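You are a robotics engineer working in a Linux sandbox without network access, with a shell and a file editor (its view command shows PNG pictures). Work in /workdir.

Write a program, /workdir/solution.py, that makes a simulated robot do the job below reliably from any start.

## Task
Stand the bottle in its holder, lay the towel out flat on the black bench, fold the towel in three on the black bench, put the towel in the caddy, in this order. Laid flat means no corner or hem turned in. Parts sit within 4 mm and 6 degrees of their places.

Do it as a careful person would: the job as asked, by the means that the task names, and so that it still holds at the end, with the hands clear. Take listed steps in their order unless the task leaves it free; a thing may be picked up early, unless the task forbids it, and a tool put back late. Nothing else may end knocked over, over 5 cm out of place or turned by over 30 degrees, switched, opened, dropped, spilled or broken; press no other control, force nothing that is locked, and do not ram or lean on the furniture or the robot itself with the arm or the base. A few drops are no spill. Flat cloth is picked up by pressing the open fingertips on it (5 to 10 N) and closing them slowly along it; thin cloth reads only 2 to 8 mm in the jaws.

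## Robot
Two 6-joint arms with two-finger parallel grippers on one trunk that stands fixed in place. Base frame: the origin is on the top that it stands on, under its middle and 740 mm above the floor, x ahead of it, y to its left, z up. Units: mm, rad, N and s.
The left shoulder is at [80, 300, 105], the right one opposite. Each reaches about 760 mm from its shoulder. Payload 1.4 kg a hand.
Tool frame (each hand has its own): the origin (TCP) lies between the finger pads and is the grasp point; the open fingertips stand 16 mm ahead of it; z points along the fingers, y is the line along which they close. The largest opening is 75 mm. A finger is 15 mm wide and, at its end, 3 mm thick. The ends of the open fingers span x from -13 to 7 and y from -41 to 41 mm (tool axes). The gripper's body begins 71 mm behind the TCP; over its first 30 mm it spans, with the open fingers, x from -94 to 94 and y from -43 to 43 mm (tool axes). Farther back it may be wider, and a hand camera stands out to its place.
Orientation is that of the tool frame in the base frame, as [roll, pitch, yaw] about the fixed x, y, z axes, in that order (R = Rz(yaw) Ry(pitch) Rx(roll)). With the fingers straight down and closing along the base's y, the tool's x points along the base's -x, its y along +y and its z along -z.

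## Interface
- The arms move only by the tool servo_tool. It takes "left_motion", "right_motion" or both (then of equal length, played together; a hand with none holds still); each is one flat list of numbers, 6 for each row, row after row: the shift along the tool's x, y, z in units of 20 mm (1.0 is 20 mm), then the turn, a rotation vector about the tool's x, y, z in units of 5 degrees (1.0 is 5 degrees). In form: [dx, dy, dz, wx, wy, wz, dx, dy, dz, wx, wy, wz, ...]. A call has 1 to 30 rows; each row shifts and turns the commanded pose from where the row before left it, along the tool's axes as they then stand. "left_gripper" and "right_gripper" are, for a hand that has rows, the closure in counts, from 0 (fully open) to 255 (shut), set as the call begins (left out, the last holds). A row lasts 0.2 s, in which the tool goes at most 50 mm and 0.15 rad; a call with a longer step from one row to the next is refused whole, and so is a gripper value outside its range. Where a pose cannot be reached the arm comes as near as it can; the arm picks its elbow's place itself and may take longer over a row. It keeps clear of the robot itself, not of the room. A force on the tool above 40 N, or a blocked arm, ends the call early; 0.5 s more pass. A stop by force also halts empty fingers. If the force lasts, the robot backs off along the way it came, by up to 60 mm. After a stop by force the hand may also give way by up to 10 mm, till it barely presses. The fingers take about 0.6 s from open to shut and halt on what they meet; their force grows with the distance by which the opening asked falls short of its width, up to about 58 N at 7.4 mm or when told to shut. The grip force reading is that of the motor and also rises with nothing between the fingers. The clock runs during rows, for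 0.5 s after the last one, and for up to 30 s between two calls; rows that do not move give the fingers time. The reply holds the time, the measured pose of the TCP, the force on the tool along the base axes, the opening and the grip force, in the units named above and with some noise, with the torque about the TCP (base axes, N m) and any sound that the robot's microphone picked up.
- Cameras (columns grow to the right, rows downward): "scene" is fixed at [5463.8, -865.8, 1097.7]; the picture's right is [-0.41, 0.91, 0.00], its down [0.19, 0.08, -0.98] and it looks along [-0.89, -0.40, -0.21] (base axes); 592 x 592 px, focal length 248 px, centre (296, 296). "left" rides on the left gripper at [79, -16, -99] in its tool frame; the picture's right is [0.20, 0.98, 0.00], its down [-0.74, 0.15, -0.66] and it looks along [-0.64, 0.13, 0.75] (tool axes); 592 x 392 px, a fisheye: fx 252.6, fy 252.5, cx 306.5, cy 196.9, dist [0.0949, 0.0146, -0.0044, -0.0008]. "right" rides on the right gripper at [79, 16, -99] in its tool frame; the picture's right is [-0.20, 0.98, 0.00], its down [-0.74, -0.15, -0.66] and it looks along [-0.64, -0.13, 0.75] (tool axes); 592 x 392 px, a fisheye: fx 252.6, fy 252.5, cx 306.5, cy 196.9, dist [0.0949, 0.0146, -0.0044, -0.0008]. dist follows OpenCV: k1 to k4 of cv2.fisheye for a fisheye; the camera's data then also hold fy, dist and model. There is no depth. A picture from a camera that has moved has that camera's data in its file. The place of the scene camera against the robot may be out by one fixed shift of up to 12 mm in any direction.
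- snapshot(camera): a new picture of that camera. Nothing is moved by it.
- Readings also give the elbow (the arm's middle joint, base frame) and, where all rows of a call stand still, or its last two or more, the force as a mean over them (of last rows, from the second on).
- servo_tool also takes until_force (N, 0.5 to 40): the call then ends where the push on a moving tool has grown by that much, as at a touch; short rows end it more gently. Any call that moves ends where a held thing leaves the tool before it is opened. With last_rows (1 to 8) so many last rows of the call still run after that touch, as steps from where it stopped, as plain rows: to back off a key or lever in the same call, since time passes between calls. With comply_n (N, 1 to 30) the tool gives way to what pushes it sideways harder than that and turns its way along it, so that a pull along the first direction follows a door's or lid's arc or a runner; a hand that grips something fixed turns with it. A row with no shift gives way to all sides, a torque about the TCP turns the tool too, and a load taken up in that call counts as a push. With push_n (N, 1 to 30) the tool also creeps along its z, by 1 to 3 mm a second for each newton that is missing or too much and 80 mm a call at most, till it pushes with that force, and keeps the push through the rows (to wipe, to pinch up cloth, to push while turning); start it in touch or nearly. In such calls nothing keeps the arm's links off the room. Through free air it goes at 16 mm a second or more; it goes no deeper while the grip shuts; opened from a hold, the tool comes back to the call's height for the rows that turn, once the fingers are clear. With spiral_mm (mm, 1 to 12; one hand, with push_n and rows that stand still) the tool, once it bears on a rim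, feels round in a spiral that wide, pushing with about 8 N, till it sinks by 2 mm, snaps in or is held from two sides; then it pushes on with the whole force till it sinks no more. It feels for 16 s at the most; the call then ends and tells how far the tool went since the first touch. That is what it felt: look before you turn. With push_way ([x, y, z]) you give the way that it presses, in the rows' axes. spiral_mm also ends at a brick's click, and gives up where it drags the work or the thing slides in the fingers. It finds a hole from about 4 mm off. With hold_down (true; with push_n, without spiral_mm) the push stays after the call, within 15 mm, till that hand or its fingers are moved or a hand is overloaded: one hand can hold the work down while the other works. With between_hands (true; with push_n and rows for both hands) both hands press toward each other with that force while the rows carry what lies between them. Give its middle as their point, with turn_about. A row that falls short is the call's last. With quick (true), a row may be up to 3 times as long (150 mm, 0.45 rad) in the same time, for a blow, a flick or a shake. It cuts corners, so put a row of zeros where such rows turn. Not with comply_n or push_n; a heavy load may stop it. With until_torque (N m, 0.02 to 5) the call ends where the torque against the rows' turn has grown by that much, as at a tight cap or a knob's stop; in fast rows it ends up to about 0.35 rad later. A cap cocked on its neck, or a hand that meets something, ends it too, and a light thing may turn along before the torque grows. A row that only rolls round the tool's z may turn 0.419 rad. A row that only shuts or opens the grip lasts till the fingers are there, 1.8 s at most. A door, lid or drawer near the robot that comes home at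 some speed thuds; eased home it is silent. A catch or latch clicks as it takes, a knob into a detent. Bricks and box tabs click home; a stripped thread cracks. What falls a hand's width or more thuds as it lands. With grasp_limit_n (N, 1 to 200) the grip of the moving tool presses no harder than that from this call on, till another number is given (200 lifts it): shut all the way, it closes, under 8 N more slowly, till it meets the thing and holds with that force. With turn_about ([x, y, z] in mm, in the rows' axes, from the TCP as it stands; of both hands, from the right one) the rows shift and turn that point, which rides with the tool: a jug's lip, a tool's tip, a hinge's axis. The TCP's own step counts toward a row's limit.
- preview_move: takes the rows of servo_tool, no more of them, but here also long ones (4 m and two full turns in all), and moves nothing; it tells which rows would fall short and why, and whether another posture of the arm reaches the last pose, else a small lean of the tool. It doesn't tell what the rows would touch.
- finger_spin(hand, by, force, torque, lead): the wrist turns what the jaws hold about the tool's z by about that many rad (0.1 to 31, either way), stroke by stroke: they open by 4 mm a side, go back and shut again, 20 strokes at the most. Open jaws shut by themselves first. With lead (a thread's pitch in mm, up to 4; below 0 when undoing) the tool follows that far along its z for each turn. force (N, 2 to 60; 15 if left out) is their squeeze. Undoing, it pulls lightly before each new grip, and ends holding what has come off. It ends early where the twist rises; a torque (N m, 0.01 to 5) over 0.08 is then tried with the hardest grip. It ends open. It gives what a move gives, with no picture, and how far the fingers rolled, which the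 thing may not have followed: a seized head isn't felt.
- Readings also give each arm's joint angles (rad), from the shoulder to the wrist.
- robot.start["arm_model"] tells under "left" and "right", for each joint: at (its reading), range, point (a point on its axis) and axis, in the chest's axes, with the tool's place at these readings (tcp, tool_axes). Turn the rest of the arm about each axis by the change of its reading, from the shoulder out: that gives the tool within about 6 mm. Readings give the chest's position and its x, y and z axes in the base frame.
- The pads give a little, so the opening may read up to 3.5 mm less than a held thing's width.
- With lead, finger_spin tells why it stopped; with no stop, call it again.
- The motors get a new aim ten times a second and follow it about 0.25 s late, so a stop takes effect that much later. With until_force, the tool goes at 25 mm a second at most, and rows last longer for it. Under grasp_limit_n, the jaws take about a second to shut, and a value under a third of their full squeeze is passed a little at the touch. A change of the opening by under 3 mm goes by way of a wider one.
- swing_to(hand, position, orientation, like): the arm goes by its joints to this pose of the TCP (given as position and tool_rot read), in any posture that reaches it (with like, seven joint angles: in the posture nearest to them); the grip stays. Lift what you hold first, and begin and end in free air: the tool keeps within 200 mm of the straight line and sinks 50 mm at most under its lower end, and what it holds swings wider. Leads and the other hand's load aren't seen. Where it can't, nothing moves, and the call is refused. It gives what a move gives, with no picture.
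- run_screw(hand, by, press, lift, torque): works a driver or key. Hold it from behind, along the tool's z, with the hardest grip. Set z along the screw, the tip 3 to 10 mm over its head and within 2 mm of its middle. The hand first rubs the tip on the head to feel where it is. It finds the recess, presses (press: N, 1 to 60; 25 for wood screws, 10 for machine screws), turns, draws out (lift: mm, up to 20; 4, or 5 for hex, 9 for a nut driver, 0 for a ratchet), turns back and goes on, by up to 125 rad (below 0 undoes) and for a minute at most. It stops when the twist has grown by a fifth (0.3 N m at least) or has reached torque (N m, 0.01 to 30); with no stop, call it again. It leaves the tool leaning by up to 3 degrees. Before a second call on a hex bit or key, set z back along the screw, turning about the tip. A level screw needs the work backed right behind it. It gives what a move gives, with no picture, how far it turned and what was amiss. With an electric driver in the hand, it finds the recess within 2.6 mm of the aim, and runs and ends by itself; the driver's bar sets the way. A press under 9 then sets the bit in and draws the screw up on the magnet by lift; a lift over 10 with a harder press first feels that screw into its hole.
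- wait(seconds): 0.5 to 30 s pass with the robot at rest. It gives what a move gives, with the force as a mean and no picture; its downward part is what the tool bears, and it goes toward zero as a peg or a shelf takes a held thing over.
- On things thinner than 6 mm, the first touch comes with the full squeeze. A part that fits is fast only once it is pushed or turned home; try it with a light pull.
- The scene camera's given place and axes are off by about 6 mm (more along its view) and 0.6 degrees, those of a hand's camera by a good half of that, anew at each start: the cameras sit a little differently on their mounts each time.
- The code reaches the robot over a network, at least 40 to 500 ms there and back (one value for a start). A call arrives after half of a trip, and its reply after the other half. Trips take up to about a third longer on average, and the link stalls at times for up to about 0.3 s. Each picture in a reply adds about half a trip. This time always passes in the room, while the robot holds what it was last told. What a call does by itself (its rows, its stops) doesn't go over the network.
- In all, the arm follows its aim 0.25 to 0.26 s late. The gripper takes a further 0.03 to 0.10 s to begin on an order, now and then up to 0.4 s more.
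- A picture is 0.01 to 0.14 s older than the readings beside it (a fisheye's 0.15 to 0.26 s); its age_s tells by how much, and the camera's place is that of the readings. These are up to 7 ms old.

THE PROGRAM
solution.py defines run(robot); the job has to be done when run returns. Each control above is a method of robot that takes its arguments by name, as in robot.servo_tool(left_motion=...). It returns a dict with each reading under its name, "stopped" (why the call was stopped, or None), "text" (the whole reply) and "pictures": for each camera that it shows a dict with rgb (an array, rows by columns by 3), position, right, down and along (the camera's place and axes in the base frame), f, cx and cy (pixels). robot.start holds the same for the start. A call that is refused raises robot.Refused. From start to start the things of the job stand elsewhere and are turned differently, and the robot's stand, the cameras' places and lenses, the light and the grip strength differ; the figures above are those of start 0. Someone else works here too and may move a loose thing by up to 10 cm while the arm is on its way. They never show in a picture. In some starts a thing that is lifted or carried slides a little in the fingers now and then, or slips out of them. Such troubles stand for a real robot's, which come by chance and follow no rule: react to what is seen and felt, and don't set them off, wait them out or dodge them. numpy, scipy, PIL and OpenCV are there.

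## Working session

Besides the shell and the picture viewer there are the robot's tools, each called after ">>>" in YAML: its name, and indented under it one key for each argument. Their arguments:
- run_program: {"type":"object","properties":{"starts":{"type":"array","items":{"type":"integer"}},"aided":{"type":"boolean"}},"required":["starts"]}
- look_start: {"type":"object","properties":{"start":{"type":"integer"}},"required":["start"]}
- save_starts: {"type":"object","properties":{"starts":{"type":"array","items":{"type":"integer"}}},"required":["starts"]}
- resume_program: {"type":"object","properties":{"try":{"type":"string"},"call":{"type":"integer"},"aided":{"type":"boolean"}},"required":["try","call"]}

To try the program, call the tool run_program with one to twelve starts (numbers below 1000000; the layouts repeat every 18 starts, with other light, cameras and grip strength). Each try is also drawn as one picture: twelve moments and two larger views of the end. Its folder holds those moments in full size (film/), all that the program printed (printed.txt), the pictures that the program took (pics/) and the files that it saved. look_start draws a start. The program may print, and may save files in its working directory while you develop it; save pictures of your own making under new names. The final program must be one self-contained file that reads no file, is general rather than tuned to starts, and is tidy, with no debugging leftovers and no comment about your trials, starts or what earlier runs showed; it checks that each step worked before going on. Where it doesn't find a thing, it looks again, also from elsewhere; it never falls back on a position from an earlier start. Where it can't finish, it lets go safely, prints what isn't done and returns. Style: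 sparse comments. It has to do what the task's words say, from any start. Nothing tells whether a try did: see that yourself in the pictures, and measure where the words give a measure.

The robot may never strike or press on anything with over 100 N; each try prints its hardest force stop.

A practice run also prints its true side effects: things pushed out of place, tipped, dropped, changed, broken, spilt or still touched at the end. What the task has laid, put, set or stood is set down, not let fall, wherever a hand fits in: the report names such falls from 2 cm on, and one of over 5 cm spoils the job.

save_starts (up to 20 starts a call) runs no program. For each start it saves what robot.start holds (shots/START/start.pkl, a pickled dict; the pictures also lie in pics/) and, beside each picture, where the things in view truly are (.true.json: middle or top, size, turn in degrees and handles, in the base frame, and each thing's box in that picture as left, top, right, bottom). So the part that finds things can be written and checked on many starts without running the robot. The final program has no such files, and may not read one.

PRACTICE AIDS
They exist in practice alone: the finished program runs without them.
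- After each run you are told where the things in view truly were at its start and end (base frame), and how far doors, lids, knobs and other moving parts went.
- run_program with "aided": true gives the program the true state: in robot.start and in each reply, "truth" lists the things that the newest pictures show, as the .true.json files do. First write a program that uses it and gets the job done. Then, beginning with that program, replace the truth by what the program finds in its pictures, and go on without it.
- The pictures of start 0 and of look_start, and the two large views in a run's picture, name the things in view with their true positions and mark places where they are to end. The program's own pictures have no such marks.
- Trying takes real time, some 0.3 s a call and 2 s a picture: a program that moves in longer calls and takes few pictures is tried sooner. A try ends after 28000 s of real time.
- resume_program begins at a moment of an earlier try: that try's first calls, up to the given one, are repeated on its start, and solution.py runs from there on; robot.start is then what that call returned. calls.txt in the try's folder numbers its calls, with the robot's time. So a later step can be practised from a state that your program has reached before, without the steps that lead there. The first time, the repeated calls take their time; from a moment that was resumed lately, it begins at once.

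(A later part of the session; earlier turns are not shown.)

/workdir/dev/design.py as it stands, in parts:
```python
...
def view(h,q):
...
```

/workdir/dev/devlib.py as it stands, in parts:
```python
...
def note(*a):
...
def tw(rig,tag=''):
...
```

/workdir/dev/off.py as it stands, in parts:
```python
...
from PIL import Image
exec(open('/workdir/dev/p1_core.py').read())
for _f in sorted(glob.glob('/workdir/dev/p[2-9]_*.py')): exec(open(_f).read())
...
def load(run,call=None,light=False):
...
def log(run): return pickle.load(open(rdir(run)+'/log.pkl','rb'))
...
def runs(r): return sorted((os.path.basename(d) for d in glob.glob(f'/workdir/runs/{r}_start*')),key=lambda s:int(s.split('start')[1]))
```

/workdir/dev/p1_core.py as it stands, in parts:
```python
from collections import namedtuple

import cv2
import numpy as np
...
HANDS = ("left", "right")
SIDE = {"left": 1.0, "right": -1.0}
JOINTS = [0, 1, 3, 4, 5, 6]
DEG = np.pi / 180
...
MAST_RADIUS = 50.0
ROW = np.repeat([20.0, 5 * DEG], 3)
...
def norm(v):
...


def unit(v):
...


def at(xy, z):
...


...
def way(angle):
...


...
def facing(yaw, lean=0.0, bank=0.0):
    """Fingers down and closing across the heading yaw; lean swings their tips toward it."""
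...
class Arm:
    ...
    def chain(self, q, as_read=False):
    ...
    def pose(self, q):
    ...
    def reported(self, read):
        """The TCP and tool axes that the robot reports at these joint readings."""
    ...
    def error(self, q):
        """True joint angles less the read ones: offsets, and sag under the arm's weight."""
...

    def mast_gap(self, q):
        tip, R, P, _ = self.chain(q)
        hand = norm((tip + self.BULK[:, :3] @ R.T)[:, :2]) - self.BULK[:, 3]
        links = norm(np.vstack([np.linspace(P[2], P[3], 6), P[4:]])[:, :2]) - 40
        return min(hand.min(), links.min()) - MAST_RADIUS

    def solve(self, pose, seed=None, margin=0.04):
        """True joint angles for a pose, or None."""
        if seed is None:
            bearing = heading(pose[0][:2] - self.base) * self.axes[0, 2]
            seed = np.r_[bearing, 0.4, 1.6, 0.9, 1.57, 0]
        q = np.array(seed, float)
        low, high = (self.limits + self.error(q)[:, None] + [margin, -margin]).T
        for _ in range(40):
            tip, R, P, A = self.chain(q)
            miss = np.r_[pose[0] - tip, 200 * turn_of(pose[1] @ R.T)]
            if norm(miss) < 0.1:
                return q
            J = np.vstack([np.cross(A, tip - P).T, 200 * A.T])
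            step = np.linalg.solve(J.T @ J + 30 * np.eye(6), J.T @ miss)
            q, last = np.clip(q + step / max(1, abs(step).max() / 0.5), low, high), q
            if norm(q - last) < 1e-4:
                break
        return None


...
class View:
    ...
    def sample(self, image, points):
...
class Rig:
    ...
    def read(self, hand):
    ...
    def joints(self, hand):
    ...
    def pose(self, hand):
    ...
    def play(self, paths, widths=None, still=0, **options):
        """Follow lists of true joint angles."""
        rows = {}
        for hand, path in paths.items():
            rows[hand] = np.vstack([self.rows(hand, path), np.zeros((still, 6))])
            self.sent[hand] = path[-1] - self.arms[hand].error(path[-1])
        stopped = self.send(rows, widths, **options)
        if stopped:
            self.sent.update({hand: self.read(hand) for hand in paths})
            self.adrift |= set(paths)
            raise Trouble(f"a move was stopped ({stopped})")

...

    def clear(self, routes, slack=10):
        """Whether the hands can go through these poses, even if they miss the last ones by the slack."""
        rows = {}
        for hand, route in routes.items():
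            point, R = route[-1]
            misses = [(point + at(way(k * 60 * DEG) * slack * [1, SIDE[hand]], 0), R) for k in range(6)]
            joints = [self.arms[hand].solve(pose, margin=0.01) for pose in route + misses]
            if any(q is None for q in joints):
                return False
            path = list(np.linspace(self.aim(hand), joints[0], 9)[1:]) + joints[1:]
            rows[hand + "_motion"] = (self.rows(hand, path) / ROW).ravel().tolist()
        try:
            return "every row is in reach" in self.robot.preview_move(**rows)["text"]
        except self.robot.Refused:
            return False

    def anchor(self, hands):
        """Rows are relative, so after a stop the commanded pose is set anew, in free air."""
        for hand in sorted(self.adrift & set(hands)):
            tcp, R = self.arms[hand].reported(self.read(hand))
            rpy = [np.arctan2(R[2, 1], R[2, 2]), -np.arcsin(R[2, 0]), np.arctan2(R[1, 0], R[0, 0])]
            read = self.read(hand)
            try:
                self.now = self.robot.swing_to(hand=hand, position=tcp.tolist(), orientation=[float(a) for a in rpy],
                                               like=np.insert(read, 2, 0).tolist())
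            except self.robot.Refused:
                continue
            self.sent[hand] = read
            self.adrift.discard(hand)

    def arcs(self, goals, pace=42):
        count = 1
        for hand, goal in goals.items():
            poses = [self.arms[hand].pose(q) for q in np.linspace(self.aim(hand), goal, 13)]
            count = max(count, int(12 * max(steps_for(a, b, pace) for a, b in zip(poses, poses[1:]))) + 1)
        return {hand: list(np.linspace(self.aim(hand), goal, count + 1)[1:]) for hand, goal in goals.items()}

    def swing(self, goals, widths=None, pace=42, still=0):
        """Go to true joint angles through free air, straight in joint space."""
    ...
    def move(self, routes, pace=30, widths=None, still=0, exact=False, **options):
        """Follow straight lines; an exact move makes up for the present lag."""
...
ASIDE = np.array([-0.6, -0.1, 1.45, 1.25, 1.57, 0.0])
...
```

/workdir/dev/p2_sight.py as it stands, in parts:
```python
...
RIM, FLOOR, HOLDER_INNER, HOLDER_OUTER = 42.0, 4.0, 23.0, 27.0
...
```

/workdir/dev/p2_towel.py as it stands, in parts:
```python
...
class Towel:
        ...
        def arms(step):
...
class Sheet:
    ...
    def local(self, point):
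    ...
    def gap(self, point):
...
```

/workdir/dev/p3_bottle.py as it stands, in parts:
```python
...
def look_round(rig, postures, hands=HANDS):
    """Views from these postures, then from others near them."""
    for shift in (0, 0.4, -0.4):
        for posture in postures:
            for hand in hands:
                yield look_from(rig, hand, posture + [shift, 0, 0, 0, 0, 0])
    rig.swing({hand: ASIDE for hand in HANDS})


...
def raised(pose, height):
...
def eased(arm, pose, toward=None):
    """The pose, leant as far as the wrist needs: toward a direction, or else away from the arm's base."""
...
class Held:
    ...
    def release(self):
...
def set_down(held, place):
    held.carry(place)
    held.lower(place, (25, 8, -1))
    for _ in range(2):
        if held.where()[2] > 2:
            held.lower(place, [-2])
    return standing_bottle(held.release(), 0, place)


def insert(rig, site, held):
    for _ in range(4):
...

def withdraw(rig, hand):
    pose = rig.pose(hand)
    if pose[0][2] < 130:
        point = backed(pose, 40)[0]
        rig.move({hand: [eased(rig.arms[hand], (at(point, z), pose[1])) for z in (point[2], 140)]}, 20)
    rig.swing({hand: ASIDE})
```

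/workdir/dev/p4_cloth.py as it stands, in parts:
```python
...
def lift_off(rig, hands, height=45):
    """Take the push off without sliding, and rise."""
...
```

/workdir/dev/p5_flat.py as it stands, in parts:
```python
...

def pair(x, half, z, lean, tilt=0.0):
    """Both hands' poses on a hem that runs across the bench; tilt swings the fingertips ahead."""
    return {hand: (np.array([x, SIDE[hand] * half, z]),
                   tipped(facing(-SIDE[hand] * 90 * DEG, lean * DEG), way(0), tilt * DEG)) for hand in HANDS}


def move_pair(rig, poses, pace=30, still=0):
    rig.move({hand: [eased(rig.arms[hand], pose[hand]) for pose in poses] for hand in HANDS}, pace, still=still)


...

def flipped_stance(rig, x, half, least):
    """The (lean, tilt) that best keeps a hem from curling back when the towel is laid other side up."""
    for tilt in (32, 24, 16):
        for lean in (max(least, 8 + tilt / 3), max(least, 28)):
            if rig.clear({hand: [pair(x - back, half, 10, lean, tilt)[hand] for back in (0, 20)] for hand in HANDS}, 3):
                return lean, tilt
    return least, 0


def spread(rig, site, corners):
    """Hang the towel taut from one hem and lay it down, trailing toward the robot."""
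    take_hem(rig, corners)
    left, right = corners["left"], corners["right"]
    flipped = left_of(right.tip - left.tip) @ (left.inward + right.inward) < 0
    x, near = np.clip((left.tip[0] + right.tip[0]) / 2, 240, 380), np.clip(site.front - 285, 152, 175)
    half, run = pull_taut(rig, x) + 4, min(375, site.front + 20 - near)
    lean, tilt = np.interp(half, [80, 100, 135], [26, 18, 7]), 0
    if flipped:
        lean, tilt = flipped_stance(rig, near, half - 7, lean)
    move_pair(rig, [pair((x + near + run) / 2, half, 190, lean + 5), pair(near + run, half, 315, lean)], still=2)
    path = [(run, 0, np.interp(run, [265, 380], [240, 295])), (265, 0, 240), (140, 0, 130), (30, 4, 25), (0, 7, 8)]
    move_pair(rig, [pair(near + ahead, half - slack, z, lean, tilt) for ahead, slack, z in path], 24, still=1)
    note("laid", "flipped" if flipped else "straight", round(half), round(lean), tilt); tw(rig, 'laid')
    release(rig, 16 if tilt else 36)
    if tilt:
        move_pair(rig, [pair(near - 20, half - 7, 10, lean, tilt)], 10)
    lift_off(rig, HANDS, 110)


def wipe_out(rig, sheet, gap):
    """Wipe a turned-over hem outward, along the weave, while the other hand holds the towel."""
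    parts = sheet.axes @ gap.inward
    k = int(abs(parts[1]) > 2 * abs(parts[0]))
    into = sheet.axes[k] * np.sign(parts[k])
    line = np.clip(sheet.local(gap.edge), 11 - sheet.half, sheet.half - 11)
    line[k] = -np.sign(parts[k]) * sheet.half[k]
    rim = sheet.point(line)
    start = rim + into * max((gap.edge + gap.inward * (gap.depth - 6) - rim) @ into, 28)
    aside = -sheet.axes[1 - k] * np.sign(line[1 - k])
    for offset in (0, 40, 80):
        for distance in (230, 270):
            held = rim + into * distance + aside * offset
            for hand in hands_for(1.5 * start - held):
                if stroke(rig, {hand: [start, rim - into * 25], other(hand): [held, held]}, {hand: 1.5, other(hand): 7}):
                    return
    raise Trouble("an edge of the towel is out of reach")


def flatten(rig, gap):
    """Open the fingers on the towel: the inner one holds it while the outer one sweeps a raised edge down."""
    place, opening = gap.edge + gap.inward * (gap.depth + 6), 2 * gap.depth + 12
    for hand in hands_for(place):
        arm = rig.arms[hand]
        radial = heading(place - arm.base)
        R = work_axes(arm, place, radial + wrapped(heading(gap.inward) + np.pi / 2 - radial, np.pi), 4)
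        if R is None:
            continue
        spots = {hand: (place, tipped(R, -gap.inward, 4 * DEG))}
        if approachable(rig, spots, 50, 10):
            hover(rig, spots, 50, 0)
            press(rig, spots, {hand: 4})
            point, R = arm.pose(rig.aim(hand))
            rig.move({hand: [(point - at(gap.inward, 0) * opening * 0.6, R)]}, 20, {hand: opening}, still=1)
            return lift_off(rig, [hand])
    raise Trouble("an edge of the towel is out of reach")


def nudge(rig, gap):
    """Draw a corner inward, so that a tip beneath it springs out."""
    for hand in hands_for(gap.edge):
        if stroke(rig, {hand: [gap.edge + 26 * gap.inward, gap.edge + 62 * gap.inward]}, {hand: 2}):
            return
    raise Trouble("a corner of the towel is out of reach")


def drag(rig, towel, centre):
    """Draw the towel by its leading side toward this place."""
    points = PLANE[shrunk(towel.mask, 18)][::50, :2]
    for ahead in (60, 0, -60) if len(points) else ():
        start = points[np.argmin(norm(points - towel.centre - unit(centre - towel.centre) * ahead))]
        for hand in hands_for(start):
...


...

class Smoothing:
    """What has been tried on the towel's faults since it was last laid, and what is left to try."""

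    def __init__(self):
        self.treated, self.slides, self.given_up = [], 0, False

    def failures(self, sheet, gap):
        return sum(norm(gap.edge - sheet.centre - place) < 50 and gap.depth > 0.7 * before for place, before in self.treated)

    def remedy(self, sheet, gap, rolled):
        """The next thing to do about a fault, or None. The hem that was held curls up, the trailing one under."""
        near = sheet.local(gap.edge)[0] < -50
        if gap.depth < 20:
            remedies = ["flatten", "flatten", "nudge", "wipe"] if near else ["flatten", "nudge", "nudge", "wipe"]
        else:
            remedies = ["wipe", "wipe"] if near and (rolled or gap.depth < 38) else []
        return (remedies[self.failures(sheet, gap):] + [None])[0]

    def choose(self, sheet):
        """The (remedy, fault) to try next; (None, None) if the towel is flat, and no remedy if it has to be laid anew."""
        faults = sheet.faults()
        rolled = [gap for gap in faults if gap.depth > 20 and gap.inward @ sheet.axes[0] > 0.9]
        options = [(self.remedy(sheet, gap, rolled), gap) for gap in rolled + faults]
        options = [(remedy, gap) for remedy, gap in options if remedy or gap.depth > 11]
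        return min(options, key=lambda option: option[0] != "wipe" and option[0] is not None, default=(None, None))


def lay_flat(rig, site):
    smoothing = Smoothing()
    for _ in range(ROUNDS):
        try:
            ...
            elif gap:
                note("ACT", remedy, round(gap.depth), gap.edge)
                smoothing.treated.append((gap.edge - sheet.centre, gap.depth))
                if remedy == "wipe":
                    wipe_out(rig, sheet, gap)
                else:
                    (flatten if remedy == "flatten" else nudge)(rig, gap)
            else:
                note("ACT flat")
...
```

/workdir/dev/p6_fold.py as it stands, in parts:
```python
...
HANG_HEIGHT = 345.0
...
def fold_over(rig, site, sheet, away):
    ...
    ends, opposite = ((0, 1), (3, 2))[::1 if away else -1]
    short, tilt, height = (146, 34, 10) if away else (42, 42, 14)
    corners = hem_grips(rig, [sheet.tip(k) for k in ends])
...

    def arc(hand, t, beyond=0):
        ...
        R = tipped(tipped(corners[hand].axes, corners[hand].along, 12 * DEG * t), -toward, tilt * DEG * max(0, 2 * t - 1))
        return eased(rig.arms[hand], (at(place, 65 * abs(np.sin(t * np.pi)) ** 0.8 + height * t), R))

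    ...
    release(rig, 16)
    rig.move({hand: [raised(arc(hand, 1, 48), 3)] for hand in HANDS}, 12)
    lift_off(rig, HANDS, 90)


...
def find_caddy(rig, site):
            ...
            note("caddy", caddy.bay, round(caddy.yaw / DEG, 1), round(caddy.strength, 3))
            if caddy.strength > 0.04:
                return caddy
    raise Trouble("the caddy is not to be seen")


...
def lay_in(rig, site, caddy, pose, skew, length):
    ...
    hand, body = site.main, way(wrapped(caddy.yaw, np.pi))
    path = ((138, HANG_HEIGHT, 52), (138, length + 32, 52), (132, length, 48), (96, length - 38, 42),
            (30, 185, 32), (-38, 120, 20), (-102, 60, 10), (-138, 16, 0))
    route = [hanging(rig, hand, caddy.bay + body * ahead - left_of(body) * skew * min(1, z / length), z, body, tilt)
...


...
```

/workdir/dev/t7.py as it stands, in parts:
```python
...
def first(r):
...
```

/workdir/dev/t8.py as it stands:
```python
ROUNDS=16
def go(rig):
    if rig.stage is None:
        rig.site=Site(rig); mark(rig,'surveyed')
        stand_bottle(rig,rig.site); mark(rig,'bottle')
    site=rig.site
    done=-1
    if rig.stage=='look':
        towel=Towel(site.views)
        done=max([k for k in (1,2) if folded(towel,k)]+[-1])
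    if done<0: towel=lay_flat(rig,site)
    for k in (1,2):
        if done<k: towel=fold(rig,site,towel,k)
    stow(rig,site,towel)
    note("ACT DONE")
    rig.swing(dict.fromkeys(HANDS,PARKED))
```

```bash
cd /workdir/dev; python3 - <<'E'
def sub(f,a,b,n=1):
    s=open(f).read(); assert a in s,(f,a); open(f,'w').write(s.replace(a,b))
def cut(f,a,b,new=''):
    s=open(f).read(); i=s.index(a); j=s.index(b,i) if b else len(s); open(f,'w').write(s[:i]+new+s[j:])
cut('p1_core.py','    def mast_gap(self, q):','    def solve(','''    def balls(self, q):
        """Centres and radii of balls round the hand, the wrist and the forearm."""
        tip, R, P, A = self.chain(q)
        motor = P[4] + 28 * A[4] * np.sign(A[4] @ (P[4] - P[5]))
        centres = np.vstack([tip + self.BULK[:, :3] @ R.T, np.linspace(P[2], P[3], 6), P[4:], motor])
        return centres, np.r_[self.BULK[:, 3], np.full(9, 40)]

    def mast_gap(self, q):
        centres, radii = self.balls(q)
        return (norm(centres[:, :2]) - radii).min() - MAST_RADIUS

''')
sub('p1_core.py','''        rows = {}
        for hand, route in routes.items():
            point, R = route[-1]''','''        rows, stations = {}, {}
        for hand, route in routes.items():
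            point, R = route[-1]''')
sub('p1_core.py','''            rows[hand + "_motion"] = (self.rows(hand, path) / ROW).ravel().tolist()
        try:''','''            rows[hand + "_motion"] = (self.rows(hand, path) / ROW).ravel().tolist()
            stations[hand] = joints[:len(route)]
        if len(routes) == 2 and min(map(self.arms_gap, stations["left"], stations["right"])) < 9:
            return False
        try:''')
sub('p1_core.py','''    def clear(self, routes''','''    def arms_gap(self, left, right):
        (a, radii_a), (b, radii_b) = self.arms["left"].balls(left), self.arms["right"].balls(right)
        return (norm(a[:, None] - b) - radii_a[:, None] - radii_b).min()

    def clear(self, routes''')
cut('p1_core.py','    def anchor(self, hands):','    def arcs(','''    def jump(self, hand, read):
        """Go to these joint readings by a way that the robot picks itself."""
        tcp, R = self.arms[hand].reported(read)
        rpy = [np.arctan2(R[2, 1], R[2, 2]), -np.arcsin(R[2, 0]), np.arctan2(R[1, 0], R[0, 0])]
        try:
            self.now = self.robot.swing_to(hand=hand, position=tcp.tolist(), orientation=[float(a) for a in rpy],
                                           like=np.insert(read, 2, 0).tolist())
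        except self.robot.Refused:
            return
        self.sent[hand] = read
        self.adrift.discard(hand)

    def anchor(self, hands):
        """Rows are relative, so after a stop the commanded pose is set anew, in free air."""
        for hand in sorted(self.adrift & set(hands)):
            self.jump(hand, self.read(hand))

''')
cut('p3_bottle.py','def withdraw(rig, hand):',None,'''def withdraw(rig, hand):
    """Lift the hand clear: back along its fingers or, where the robot's body is in the way, outward first."""
    arm = rig.arms[hand]
    for outward in (0, 40, 40):
        point, R = rig.pose(hand)
        if point[2] < 120:
            point = point + (at(unit(point[:2] - arm.base) * outward, 8) if outward else -40 * R[:, 2])
            with suppress(Trouble):
                rig.move({hand: [eased(arm, (at(point, z), R)) for z in (point[2], 140)]}, 20)
    try:
        rig.swing({hand: ASIDE})
    except Trouble:
        rig.jump(hand, ASIDE)
''')
sub('p3_bottle.py','''    for _ in range(2):
        for hand in sorted(HANDS, key=lambda hand: -SIDE[hand] * rig.pose(hand)[0][1]):
            try:
                withdraw(rig, hand)
            except Trouble as trouble:
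                print("letting go:", trouble)
''','''    for hand in sorted(HANDS, key=lambda hand: -SIDE[hand] * rig.pose(hand)[0][1]) * 2:
        withdraw(rig, hand)
''')
sub('p1_core.py','from collections import namedtuple\n','from collections import namedtuple\nfrom contextlib import suppress\n')
sub('p3_bottle.py','for shift in (0, 0.4, -0.4):','for shift in (0, -0.35, 0.35):')
# lay
cut('p5_flat.py','def pair(x','def move_pair','''def pair(x, half, z, lean):
    """Both hands' poses on a hem that runs across the bench."""
    return {hand: (np.array([x, SIDE[hand] * half, z]), facing(-SIDE[hand] * 90 * DEG, lean * DEG)) for hand in HANDS}


''')
cut('p5_flat.py','def flipped_stance','def spread')
cut('p5_flat.py','    lean, tilt = np.interp(half, [80','def wipe_out','''    lean = np.interp(half, [80, 100, 135], [28, 20, 9])
    move_pair(rig, [pair((x + near + run) / 2, half, 190, lean + 5), pair(near + run, half, 315, lean)], still=2)
    path = [(run, 0, np.interp(run, [265, 380], [240, 295])), (265, 0, 240), (140, 0, 130), (30, 4, 25), (0, 7, 8)]
    move_pair(rig, [pair(near + ahead, half - slack, z, lean) for ahead, slack, z in path], 24, still=1)
    note("laid", "flipped" if flipped else "straight", round(half), round(lean)); tw(rig, 'laid')
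    release(rig, 16 if flipped else 36)
    if flipped:
        move_pair(rig, [pair(near - 18, half - 4, 10, lean)], 10)
    lift_off(rig, HANDS, 110)


''')
cut('p5_flat.py','def nudge','def drag')
cut('p5_flat.py','class Smoothing','def lay_flat','''class Smoothing:
    """What has been tried on the towel's faults since it was last laid, and what is left to try."""

    def __init__(self, allowance):
        self.treated, self.slides, self.allowance = [], 0, allowance

    def failures(self, sheet, gap):
        return sum(norm(gap.edge - sheet.centre - place) < 50 and gap.depth > 0.7 * before for place, before in self.treated)

    def remedy(self, sheet, gap, rolled):
        """The next thing to do about a fault, or None."""
        if gap.depth < 20:
            remedies = [flatten] if gap.depth < 10.5 else [flatten, wipe_out, flatten]
        else:
            remedies = [wipe_out] * 2 if sheet.local(gap.edge)[0] < -50 and (rolled or gap.depth < 38) else []
        return (remedies[self.failures(sheet, gap):] + [None])[0]

    def choose(self, sheet):
        """The (remedy, fault) to try next; (None, None) if the towel is flat, and no remedy if it has to be laid anew."""
        faults = sheet.faults()
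        rolled = [gap for gap in faults if gap.depth > 20 and gap.inward @ sheet.axes[0] > 0.9]
        options = [(self.remedy(sheet, gap, rolled), gap) for gap in rolled + faults]
        options = [(remedy, gap) for remedy, gap in options if remedy or gap.depth > self.allowance]
        return min(options, key=lambda option: option[0] is flatten, default=(None, None))


''')
sub('p5_flat.py','''    smoothing = Smoothing()
    for _ in range(ROUNDS):''','''    smoothing = Smoothing(12)
    for _ in range(ROUNDS):''')
sub('p5_flat.py','''                smoothing = Smoothing()
                note("ACT open")''','''                smoothing = Smoothing(12)
                note("ACT open")''')
sub('p5_flat.py','''                    smoothing = Smoothing()
''','''                    smoothing = Smoothing(min(16, smoothing.allowance + 2))
''')
sub('p5_flat.py','''                note("ACT", remedy, round''','''                note("ACT", remedy.__name__.split("_")[0], round''')
sub('p5_flat.py','''                if remedy == "wipe":
                    wipe_out(rig, sheet, gap)
                else:
                    (flatten if remedy == "flatten" else nudge)(rig, gap)
''','''                remedy(rig, sheet, gap)
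''')
sub('p5_flat.py','def flatten(rig, gap):','def flatten(rig, sheet, gap):')
# fold
sub('p6_fold.py','(146, 34, 10) if away else (42, 42, 14)','(108, 34, 14) if away else (20, 42, 20)')
sub('p6_fold.py','65 * abs(np.sin(t * np.pi)) ** 0.8 + height * t','ARC[0] * abs(np.sin(t * np.pi)) ** 0.8 + height * t')
sub('p6_fold.py','raised(arc(hand, 1, 48), 3)','raised(arc(hand, 1, 20), 3)')
sub('p6_fold.py','''((138, HANG_HEIGHT, 52), (138, length + 32, 52), (132, length, 48), (96, length - 38, 42),
            (30, 185, 32), (-38, 120, 20), (-102, 60, 10), (-138, 16, 0))''','''((128, HANG_HEIGHT, 52), (128, length + 32, 52), (128, length, 48), (96, length - 38, 42),
            (32, 185, 32), (-32, 120, 20), (-92, 60, 10), (-127, 16, 0))''')
sub('p6_fold.py','''            if caddy.strength > 0.04:
''','''            ends = np.array([[at(caddy.bay + x * way(caddy.yaw), FLOOR) for x in (-170, 170)]])
            if caddy.strength > 0.04 and view.sample(view.free, ends).min() > 0.5:
''')
sub('t8.py','ROUNDS=16\ndef go(rig):\n    if rig.stage is None:\n','ROUNDS=24\nARC=[62]\ndef go(rig):\n    if rig.stage is None:\n        ARC[0]=(62,48)[int(rig.now["left_position"][0]*10)%2]; note("ARC",ARC)\n')
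E
sh mk.sh t8.py; cat > q.py <<'E'
from off import *
rig=load('049_start7',light=True)
for x in (134,152,175):
  for half in (80,90,100,115,135,145):
    lean=np.interp(half,[80,100,135],[28,20,9]); P=pair(x,half-5,8,lean)
    q=[rig.arms[h].solve(P[h]) for h in HANDS]; print(x,half,round(lean),round(rig.arms_gap(*q)),round(rig.arms['left'].mast_gap(q[0])),end=' | ')
  print()
rows=[]
for run in runs('049'):
    L=log(run); rig=load(run,light=True)
    for i,(n,kw,r) in enumerate(L):
        if n!='servo_tool' or i<23 or not 0.3<r['left_gripper_width']<13 or L[i-1][2].get('left_gripper_width',0)<35 or r['right_gripper_width']>13: continue
        q=[]
        for h in HANDS:
            a=rig.arms[h]; rd=np.array(r[h+'_joint angles'])[JOINTS]; q.append(rd+a.error(rd))
        rows.append(round(rig.arms_gap(*q)))
print(sorted(rows))
E
python3 q.py
```

```text
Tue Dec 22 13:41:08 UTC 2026
134 80 28 51 63 | 134 90 24 42 66 | 134 100 20 33 69 | 134 115 15 30 75 | 134 135 9 26 78 | 134 145 9 47 82 | 
152 80 28 55 74 | 152 90 24 46 77 | 152 100 20 37 80 | 152 115 15 34 85 | 152 135 9 30 93 | 152 145 9 52 101 | 
175 80 28 60 90 | 175 90 24 51 92 | 175 100 20 42 95 | 175 115 15 39 100 | 175 135 9 36 107 | 175 145 9 58 115 | 
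[9, 9, 13, 15, 17, 18, 19, 19, 20, 22, 23, 23, 23, 24, 25, 26, 27, 29, 31, 45, 48, 65, 67, 75, 77, 78, 78, 78, 81, 82, 82, 82, 84, 84, 85, 86, 88, 88, 88, 91, 93, 96, 183, 419, 429, 437, 445, 448, 452, 461]
```

```bash
cd /workdir/dev; ls -la; wc -l p*.py t8.py devlib.py; cat t8.py; cat devlib.py; cat mk.sh
```

```text
total 9644
drwxr-xr-x 2 agent agent    4096 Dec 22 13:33 .
drwxr-xr-x 8 agent agent    4096 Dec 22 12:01 ..
-rw-r--r-- 1 agent agent     258 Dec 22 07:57 acts.sh
-rw-r--r-- 1 agent agent    2125 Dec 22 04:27 ana.py
-rw-r--r-- 1 agent agent    1697 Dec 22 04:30 ana2.py
-rw-r--r-- 1 agent agent    1702 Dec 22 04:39 ana3.py
-rw-r--r-- 1 agent agent    1144 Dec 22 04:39 ana4.py
-rw-r--r-- 1 agent agent    2087 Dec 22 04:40 ana5.py
-rw-r--r-- 1 agent agent    4748 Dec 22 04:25 ba.py
-rw-r--r-- 1 agent agent     563 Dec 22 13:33 bay.py
-rw-r--r-- 1 agent agent    1559 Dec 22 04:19 cam.py
-rw-r--r-- 1 agent agent    1200 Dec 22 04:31 chk.py
-rw-r--r-- 1 agent agent    1123 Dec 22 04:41 cv.py
-rw-r--r-- 1 agent agent 9536889 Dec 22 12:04 cz.pkl
-rw-r--r-- 1 agent agent    1317 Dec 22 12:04 cz.py
-rw-r--r-- 1 agent agent    3136 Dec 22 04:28 design.py
-rw-r--r-- 1 agent agent    4006 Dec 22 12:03 devlib.py
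-rw-r--r-- 1 agent agent    3663 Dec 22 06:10 exp.py
-rw-r--r-- 1 agent agent    1328 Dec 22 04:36 geo.py
-rw-r--r-- 1 agent agent    1403 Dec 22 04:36 geo2.py
-rw-r--r-- 1 agent agent     833 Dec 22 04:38 geo3.py
-rw-r--r-- 1 agent agent    1933 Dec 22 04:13 kin.py
-rw-r--r-- 1 agent agent     166 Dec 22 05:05 last.sh
-rw-r--r-- 1 agent agent     109 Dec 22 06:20 mk.sh
-rw-r--r-- 1 agent agent     687 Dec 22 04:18 mont.py
-rw-r--r-- 1 agent agent    2406 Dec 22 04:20 mot.py
-rw-r--r-- 1 agent agent     180 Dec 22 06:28 nt.sh
-rw-r--r-- 1 agent agent    2668 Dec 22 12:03 off.py
-rw-r--r-- 1 agent agent   16218 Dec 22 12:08 old_p4.txt
-rw-r--r-- 1 agent agent     430 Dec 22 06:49 ov.py
-rw-r--r-- 1 agent agent   24777 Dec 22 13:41 p1_core.py
-rw-r--r-- 1 agent agent   10506 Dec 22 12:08 p2_sight.py
-rw-r--r-- 1 agent agent    8656 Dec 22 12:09 p2_towel.py
-rw-r--r-- 1 agent agent   12042 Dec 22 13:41 p3_bottle.py
-rw-r--r-- 1 agent agent    8295 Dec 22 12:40 p4_cloth.py
-rw-r--r-- 1 agent agent    9704 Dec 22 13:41 p5_flat.py
-rw-r--r-- 1 agent agent    9113 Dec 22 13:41 p6_fold.py
-rw-r--r-- 1 agent agent     809 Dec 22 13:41 q.py
-rw-r--r-- 1 agent agent     493 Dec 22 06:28 s1.py
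-rw-r--r-- 1 agent agent     507 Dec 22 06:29 s2.py
-rw-r--r-- 1 agent agent     119 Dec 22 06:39 s3.py
-rw-r--r-- 1 agent agent    1634 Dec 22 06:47 s4.py
-rw-r--r-- 1 agent agent    1746 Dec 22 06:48 s5.py
-rw-r--r-- 1 agent agent     675 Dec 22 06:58 s6.py
-rw-r--r-- 1 agent agent     303 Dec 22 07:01 s7.py
-rw-r--r-- 1 agent agent     360 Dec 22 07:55 s8.py
-rw-r--r-- 1 agent agent    1354 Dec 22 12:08 seq.py
-rw-r--r-- 1 agent agent     825 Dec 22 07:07 sq.py
-rw-r--r-- 1 agent agent     757 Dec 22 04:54 stiff.py
-rw-r--r-- 1 agent agent    1347 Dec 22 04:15 t1.py
-rw-r--r-- 1 agent agent     872 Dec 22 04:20 t2.py
-rw-r--r-- 1 agent agent    1126 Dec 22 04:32 t3.py
-rw-r--r-- 1 agent agent     226 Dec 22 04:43 t4.py
-rw-r--r-- 1 agent agent     743 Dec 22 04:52 t5.py
-rw-r--r-- 1 agent agent     825 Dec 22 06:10 t6.py
-rw-r--r-- 1 agent agent    1713 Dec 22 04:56 t7.py
-rw-r--r-- 1 agent agent     587 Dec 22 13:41 t8.py
-rw-r--r-- 1 agent agent    2629 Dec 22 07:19 t9.py
-rw-r--r-- 1 agent agent     283 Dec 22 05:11 td.py
-rw-r--r-- 1 agent agent    1726 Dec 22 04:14 view_search.py
-rw-r--r-- 1 agent agent     466 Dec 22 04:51 ws.py
  563 p1_core.py
  226 p2_sight.py
  160 p2_towel.py
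  301 p3_bottle.py
  180 p4_cloth.py
  201 p5_flat.py
  188 p6_fold.py
   18 t8.py
   73 devlib.py
 1910 total
ROUNDS=24
ARC=[62]
def go(rig):
    if rig.stage is None:
        ARC[0]=(62,48)[int(rig.now["left_position"][0]*10)%2]; note("ARC",ARC)
        rig.site=Site(rig); mark(rig,'surveyed')
        stand_bottle(rig,rig.site); mark(rig,'bottle')
    site=rig.site
    done=-1
    if rig.stage=='look':
        towel=Towel(site.views)
        done=max([k for k in (1,2) if folded(towel,k)]+[-1])
    if done<0: towel=lay_flat(rig,site)
    for k in (1,2):
        if done<k: towel=fold(rig,site,towel,k)
    stow(rig,site,towel)
    note("ACT DONE")
    rig.swing(dict.fromkeys(HANDS,PARKED))


import pickle, time, os, traceback, gzip
np.set_printoptions(precision=1,suppress=True,linewidth=170)
RIG=[]
def note(*a):
    print(f'#{RIG[0].robot.n()} t={RIG[0].now["clock"]}',*a,file=open('notes.txt','a'))
class Spy:
    def __init__(s,robot,offset=0):
        s._r=robot; s.start=robot.start; s.Refused=robot.Refused; s.log=[('start',{},robot.start)]; s.offset=offset
    def n(s): return len(s.log)-1+s.offset
    def __getattr__(s,name):
        def f(**kw):
            t=time.time(); r=getattr(s._r,name)(**kw); r['_real']=time.time()-t; r['_sent']=dict(RIG[0].sent) if RIG else None; s.log.append((name,kw,r))
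            if r.get('stopped'): note('   [stopped]',r['stopped'])
            for l in r.get('text','').split('\n') if name!='preview_move' else ():
                if 'out of reach' in l: note('   [short]',l)
            return r
        return f
def thing(rig,name,key='centre'):
    for _,_,r in rig.robot.log[::-1]:
        for t in r.get('truth') or []:
            if name in t['name'] and key in t: return t
def show(rig,h,tag=''):
    p,R=rig.pose(h); print(f'#{rig.robot.n()} t={rig.now["clock"]} {tag} {h} tip',p,'z',(R[:,2]*100),'F',rig.force(h),'w',rig.width(h),rig.now[h+'_gripper_force'])
def tw(rig,tag=''):
    t=thing(rig,'towel')
    if t: note(tag,'TOWEL',np.array(t['own_corners']).astype(int).tolist(),'open',t['lies_open'],'top',t['top_z'])
    return t
class _P(pickle.Pickler):
    def persistent_id(s,o):
        if isinstance(o,Spy): return 'SPY'
        if isinstance(o,type) and globals().get(o.__name__) is o: return o.__name__
        if isinstance(o,np.ndarray) and o.shape==GRAIN.shape[:2]: return 'NONE'
def _load(path,spy,light=False):
    class U(pickle.Unpickler):
        def persistent_load(s,k): return spy if k=='SPY' else None if k=='NONE' else globals()[k]
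    rig=U(open(path,'rb')).load()
    if 'aim' in rig.__dict__:
        aim=rig.__dict__.pop('aim'); rig.sent={h:aim[h]-(rig.arms[h].error(aim[h])-rig.arms[h].errors[:6]) for h in HANDS}
    for v in (rig.calibration.views if rig.calibration else [])+list(getattr(getattr(rig,'site',None),'views',[])):
        if 'rgb' in v.__dict__: v.raw=v.__dict__.pop('rgb')
    if not hasattr(rig,'laden'): rig.laden=set()
    if hasattr(rig,'site'): rig.site.home=np.array([min(rig.site.front - TOWEL / 2 - 6, 305), 0])
    old=not hasattr(rig.arms['left'],'tint')
    for a in rig.arms.values() if old else (): a.tint=np.ones(3,np.float32)
    if rig.calibration and not light:
        rig.calibration.grains=[bench_grain(v) for v in rig.calibration.views]
        if old: balance(rig)
    return rig
def mark(rig,tag=''):
    note('MARK',tag)
    _P(open(f'state_{rig.robot.n()}.pkl','wb'),4).dump(rig)
def run(robot):
    if robot.start.get('clock',0)>0:
        import glob,re
        best=None
        for f in sorted(glob.glob('/workdir/runs/*/notes.txt'))[::-1]:
            for m in re.finditer(r'#(\d+) t=([\d.]+) MARK (\w*)',open(f).read()):
                if abs(float(m[2])-robot.start["clock"])<4 and best is None:
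                    spy=Spy(robot,int(m[1])); rig=_load(os.path.dirname(f)+f'/state_{m[1]}.pkl',spy)
                    if 'left_position' not in robot.start or all(abs(np.array(rig.now[h+'_joint angles'])-robot.start[h+'_joint angles']).max()<0.01 for h in HANDS): best=f,m[1],m[3]
        if best is None: print("NO STATE",robot.start["clock"],list(robot.start),robot.start.get("left_joint angles")); return
        if 'left_position' in robot.start: rig.now=robot.start
        rig.stage=best[2]; print('from',best[0].split('/')[3],*best[1:],file=open('notes.txt','a'))
    else: spy=Spy(robot); rig=Rig(spy); rig.stage=None
    RIG.append(rig)
    try: go(rig)
    except Trouble as t: print('TROUBLE',t); note(traceback.format_exc())
    except Exception: print(traceback.format_exc()[-600:])
    finally:
        pickle.dump(spy.log,open('log.pkl','wb')); mark(rig,'end')
        note('real time in calls',round(sum(r.get('_real',0) for _,_,r in spy.log)))
cd /workdir/dev; cat p[1-9]_*.py devlib.py "$@" > ../solution.py; python3 -m py_compile ../solution.py; date
```

```bash
cd /workdir/dev; cat p6_fold.py
```

```text
# ---------------------------------------------------------------- folding and stowing

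HANG_HEIGHT = 345.0
DEPTHS = [(280, 305), (186, 218), (88, 120)]  # of the towel when flat, folded once and folded twice


def folded(towel, times):
    """The towel as a Sheet if it lies neatly, folded so many times; else None."""
    least, most = DEPTHS[times]
    depth = towel.area * TOWEL
    sheet = Sheet(towel, depth) if least < depth < most else None
    note("folded", times, round(depth), sheet and round(sheet.misfit, 1))
    return sheet if sheet and sheet.misfit < 12 else None


def edge_shift(view, corner, toward, along):
    """How far the towel's edge beside a corner has moved this way."""
    close = Towel([view])
    offsets = close.outline[~close.hidden] - corner if close.found else np.zeros((0, 2))
    shifts = offsets[(abs(offsets @ along - 50) < 30) & (abs(offsets @ toward) < 40)] @ toward
    note("shift", len(shifts), len(shifts) and round(np.median(shifts), 1))
    return np.median(shifts) if len(shifts) > 20 else -12


def fold_over(rig, site, sheet, away):
    """Carry the near hem two thirds across the towel, or the far hem back onto the fold."""
    ends, opposite = ((0, 1), (3, 2))[::1 if away else -1]
    short, tilt, height = (108, 34, 14) if away else (20, 42, 20)
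    corners = hem_grips(rig, [sheet.tip(k) for k in ends])
    if not corners:
        return slide(rig, sheet.towel, site.home + sheet.axes[0] * (TOWEL / 2 - sheet.half[0]), -sheet.yaw)
    take_hem(rig, corners, 22)
    toward, starts = sheet.axes[0] * (1 if away else -1), {hand: rig.pose(hand)[0][:2] for hand in HANDS}
    goals = {hand: sheet.meeting(k) + 16 * corners[hand].along - toward * short for hand, k in zip(HANDS, opposite)}

    def arc(hand, t, beyond=0):
        place = starts[hand] + (goals[hand] - starts[hand]) * (1 - np.cos(t * np.pi)) / 2 + toward * beyond
        R = tipped(tipped(corners[hand].axes, corners[hand].along, 12 * DEG * t), -toward, tilt * DEG * max(0, 2 * t - 1))
        return eased(rig.arms[hand], (at(place, ARC[0] * abs(np.sin(t * np.pi)) ** 0.8 + height * t), R))

    rig.move({hand: [arc(hand, k / 8) for k in (1, 2, 3, 4)] for hand in HANDS}, 20, still=2)
    check_hold(rig)
    for hand, k in zip(HANDS, opposite):
        goals[hand] = goals[hand] + toward * edge_shift(rig.look(hand), sheet.meeting(k), toward, corners[hand].along)
    rig.move({hand: [arc(hand, k / 8) for k in (5, 6, 7, 8)] for hand in HANDS}, 20, still=1)
    rig.settle({hand: arc(hand, 1) for hand in HANDS}, 4)
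    note("over", [rig.pose(hand)[0] - arc(hand, 1)[0] for hand in HANDS], [rig.pose(hand)[1][0, 2].round(2) for hand in HANDS]); tw(rig, 'over')
    release(rig, 16)
    rig.move({hand: [raised(arc(hand, 1, 20), 3)] for hand in HANDS}, 12)
    lift_off(rig, HANDS, 90)


def fold(rig, site, towel, times):
    """Bring the towel to so many folds, from one fewer."""
    for _ in range(4):
        sheet = folded(towel, times - 1)
        if not sheet:
            break
        try:
            note("ACT fold", times)
            fold_over(rig, site, sheet, times == 1)
        except Trouble as trouble:
            print("folding:", trouble)
            let_go(rig, site)
        towel = see_towel(rig, site)
        if folded(towel, times):
            return towel
    raise Trouble("the towel is not neatly folded")


def find_caddy(rig, site):
    """The caddy, found from the bottle that stands in it."""
    for view in look_round(rig, [OVER_SIDE], [site.main]):
        bottle = standing_bottle(view, FLOOR)
        if bottle is not None:
            site.holder, caddy = bottle.foot[:2], Caddy([view], bottle.foot[:2])
            note("caddy", caddy.bay, round(caddy.yaw / DEG, 1), round(caddy.strength, 3))
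            ends = np.array([[at(caddy.bay + x * way(caddy.yaw), FLOOR) for x in (-170, 170)]])
            if caddy.strength > 0.04 and view.sample(view.free, ends).min() > 0.5:
                return caddy
    raise Trouble("the caddy is not to be seen")


def hanging(rig, hand, place, z, body, tilt=0):
    """The hand's pose on the end of a strip that runs from it toward body."""
    R = facing(heading(body) + SIDE[hand] * np.pi / 2)
    return eased(rig.arms[hand], (at(place, z), tipped(R, body, tilt * DEG)), body)


def take_strip(rig, hand, place, body):
    """Pinch the folded towel at one end, through all layers, and lift it till it hangs."""
    R = hanging(rig, hand, place, 0, body)[1]
    hover(rig, {hand: (place, R)}, 80, 50)
    close = Towel([rig.look(hand)])
    if not close.found:
        raise Trouble("the towel is not where it was")
    along, across = ((close.outline - place) @ axis for axis in (body, left_of(body)))
    end, sides = along[(abs(across) < 25) & (along < 60)], across[(along > 5) & (along < 45)]
    note("end", len(end) and np.median(end), len(sides) and (sides.min(), sides.max()))
    if not (len(end) and len(sides)) or abs(np.median(end) + 12) > 12 or abs(sides.min() + sides.max()) > 24:
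        raise Trouble("the towel is not where it was")
    place = place + body * (np.median(end) + 12) + left_of(body) * (sides.min() + sides.max()) / 2
    pinch(rig, {hand: (place, R)}, 3)
    route = [hanging(rig, hand, place + body * ahead, z, body, tilt)
             for ahead, z, tilt in ((0, 30, 0), (35, 120, 20), (85, 240, 42), (115, HANG_HEIGHT, 52))]
    rig.move({hand: route}, 24, still=2)
    check_hold(rig)
    return route[-1]


def see_tail(rig, site, body):
    """Look at the hanging strip with the other hand: how far its lower end is to the left, and how far down."""
    rig.swing({site.helper: ACROSS}, {site.helper: 0}, still=4)
    tip = rig.pose(site.main)[0]
    view, plane = rig.look(site.helper), grid(-180, 181, 0, 170, 2.0)[..., :2]
    points = at(tip[:2] + body * 12, 0) + plane @ np.array([at(left_of(body), 0), UP])
    patches = blobs(redness(view.sample(view.rgb, points)) > 0.33, 300)
    if not patches:
        raise Trouble("the towel does not hang from the fingers")
    across, z = plane[tuple(max(patches, key=len).T[::-1])].T
    tail = across[z < z.min() + 70]
    note("tail", tail.min(), tail.max(), z.min(), tip)
    if np.ptp(tail) > 150 or not 240 < tip[2] - z.min() < 310:
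        raise Trouble("the towel has come unfolded")
    return (tail.min() + tail.max()) / 2, tip[2] - z.min()


def lay_in(rig, site, caddy, pose, skew, length):
    """Carry the hanging strip over the caddy's large bay and lay it in, far end first."""
    hand, body = site.main, way(wrapped(caddy.yaw, np.pi))
    path = ((128, HANG_HEIGHT, 52), (128, length + 32, 52), (128, length, 48), (96, length - 38, 42),
            (32, 185, 32), (-32, 120, 20), (-92, 60, 10), (-127, 16, 0))
    route = [hanging(rig, hand, caddy.bay + body * ahead - left_of(body) * skew * min(1, z / length), z, body, tilt)
             for ahead, z, tilt in path]
    rig.swing({site.helper: ASIDE})
    rig.move({hand: circling(rig.arms[hand], pose, route[0])}, 24, still=5)
    check_hold(rig)
    tw(rig, 'hang')
    bottle = standing_bottle(rig.look(hand), FLOOR)
    note("holder", bottle and bottle.foot, caddy.holder)
    if bottle is not None and norm(bottle.foot[:2] - caddy.holder) > 15:
        raise Trouble("the caddy is not where it was")
    rig.move({hand: route[1:2]}, 15, still=3, exact=True)
    note("aim", route[1][0], rig.pose(hand)[0]); tw(rig, 'aim')
    rig.move({hand: route[2:]}, 18, still=1)
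    note("end", route[-1][0], rig.pose(hand)[0]); tw(rig, 'in')
    release(rig, 22)
    lift_off(rig, [hand], 130)


def in_caddy(rig, site):
    """Whether the folded towel lies on the floor of the caddy's large bay."""
    caddy = find_caddy(rig, site)
    view = caddy.views[-1]
    body = way(caddy.yaw)
    red = np.vstack(blobs((redness(blur(view.rgb, 0.7)) > 0.36) & view.free, 200) + [np.zeros((0, 2))])
    points = (view.ground(red, FLOOR + 8)[:, :2] - caddy.bay) @ np.array([body, left_of(body)]).T
    points = points[(abs(points) < [260, 150]).all(1)]
    if len(points) < 500:
        return False
    low, high = np.percentile(points, [0.2, 99.8], 0)
    note("bay", low, high); tw(rig, 'look'); mark(rig, 'bay')
    return bool((np.maximum(-low, high) < [176, 82]).all() and (high - low > [255, 70]).all() and high[1] - low[1] < 135)


def stow(rig, site, towel):
    """Put the folded towel into the caddy."""
    for _ in range(4):
        strip = folded(towel, 2)
        if not strip:
            raise Trouble("the towel has come unfolded")
        try:
            note("ACT stow")
            caddy = find_caddy(rig, site)
            body = -SIDE[site.main] * strip.axes[1]
            pose = take_strip(rig, site.main, strip.centre - body * (TOWEL / 2 - 12), body)
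            tw(rig, 'lifted')
            lay_in(rig, site, caddy, pose, *see_tail(rig, site, body))
        except Trouble as trouble:
            print("stowing:", trouble)
            let_go(rig, site)
        if in_caddy(rig, site):
            return
        raise Trouble("DEV not in caddy")
        towel = see_towel(rig, site)
    raise Trouble("the towel is not in the caddy")
```

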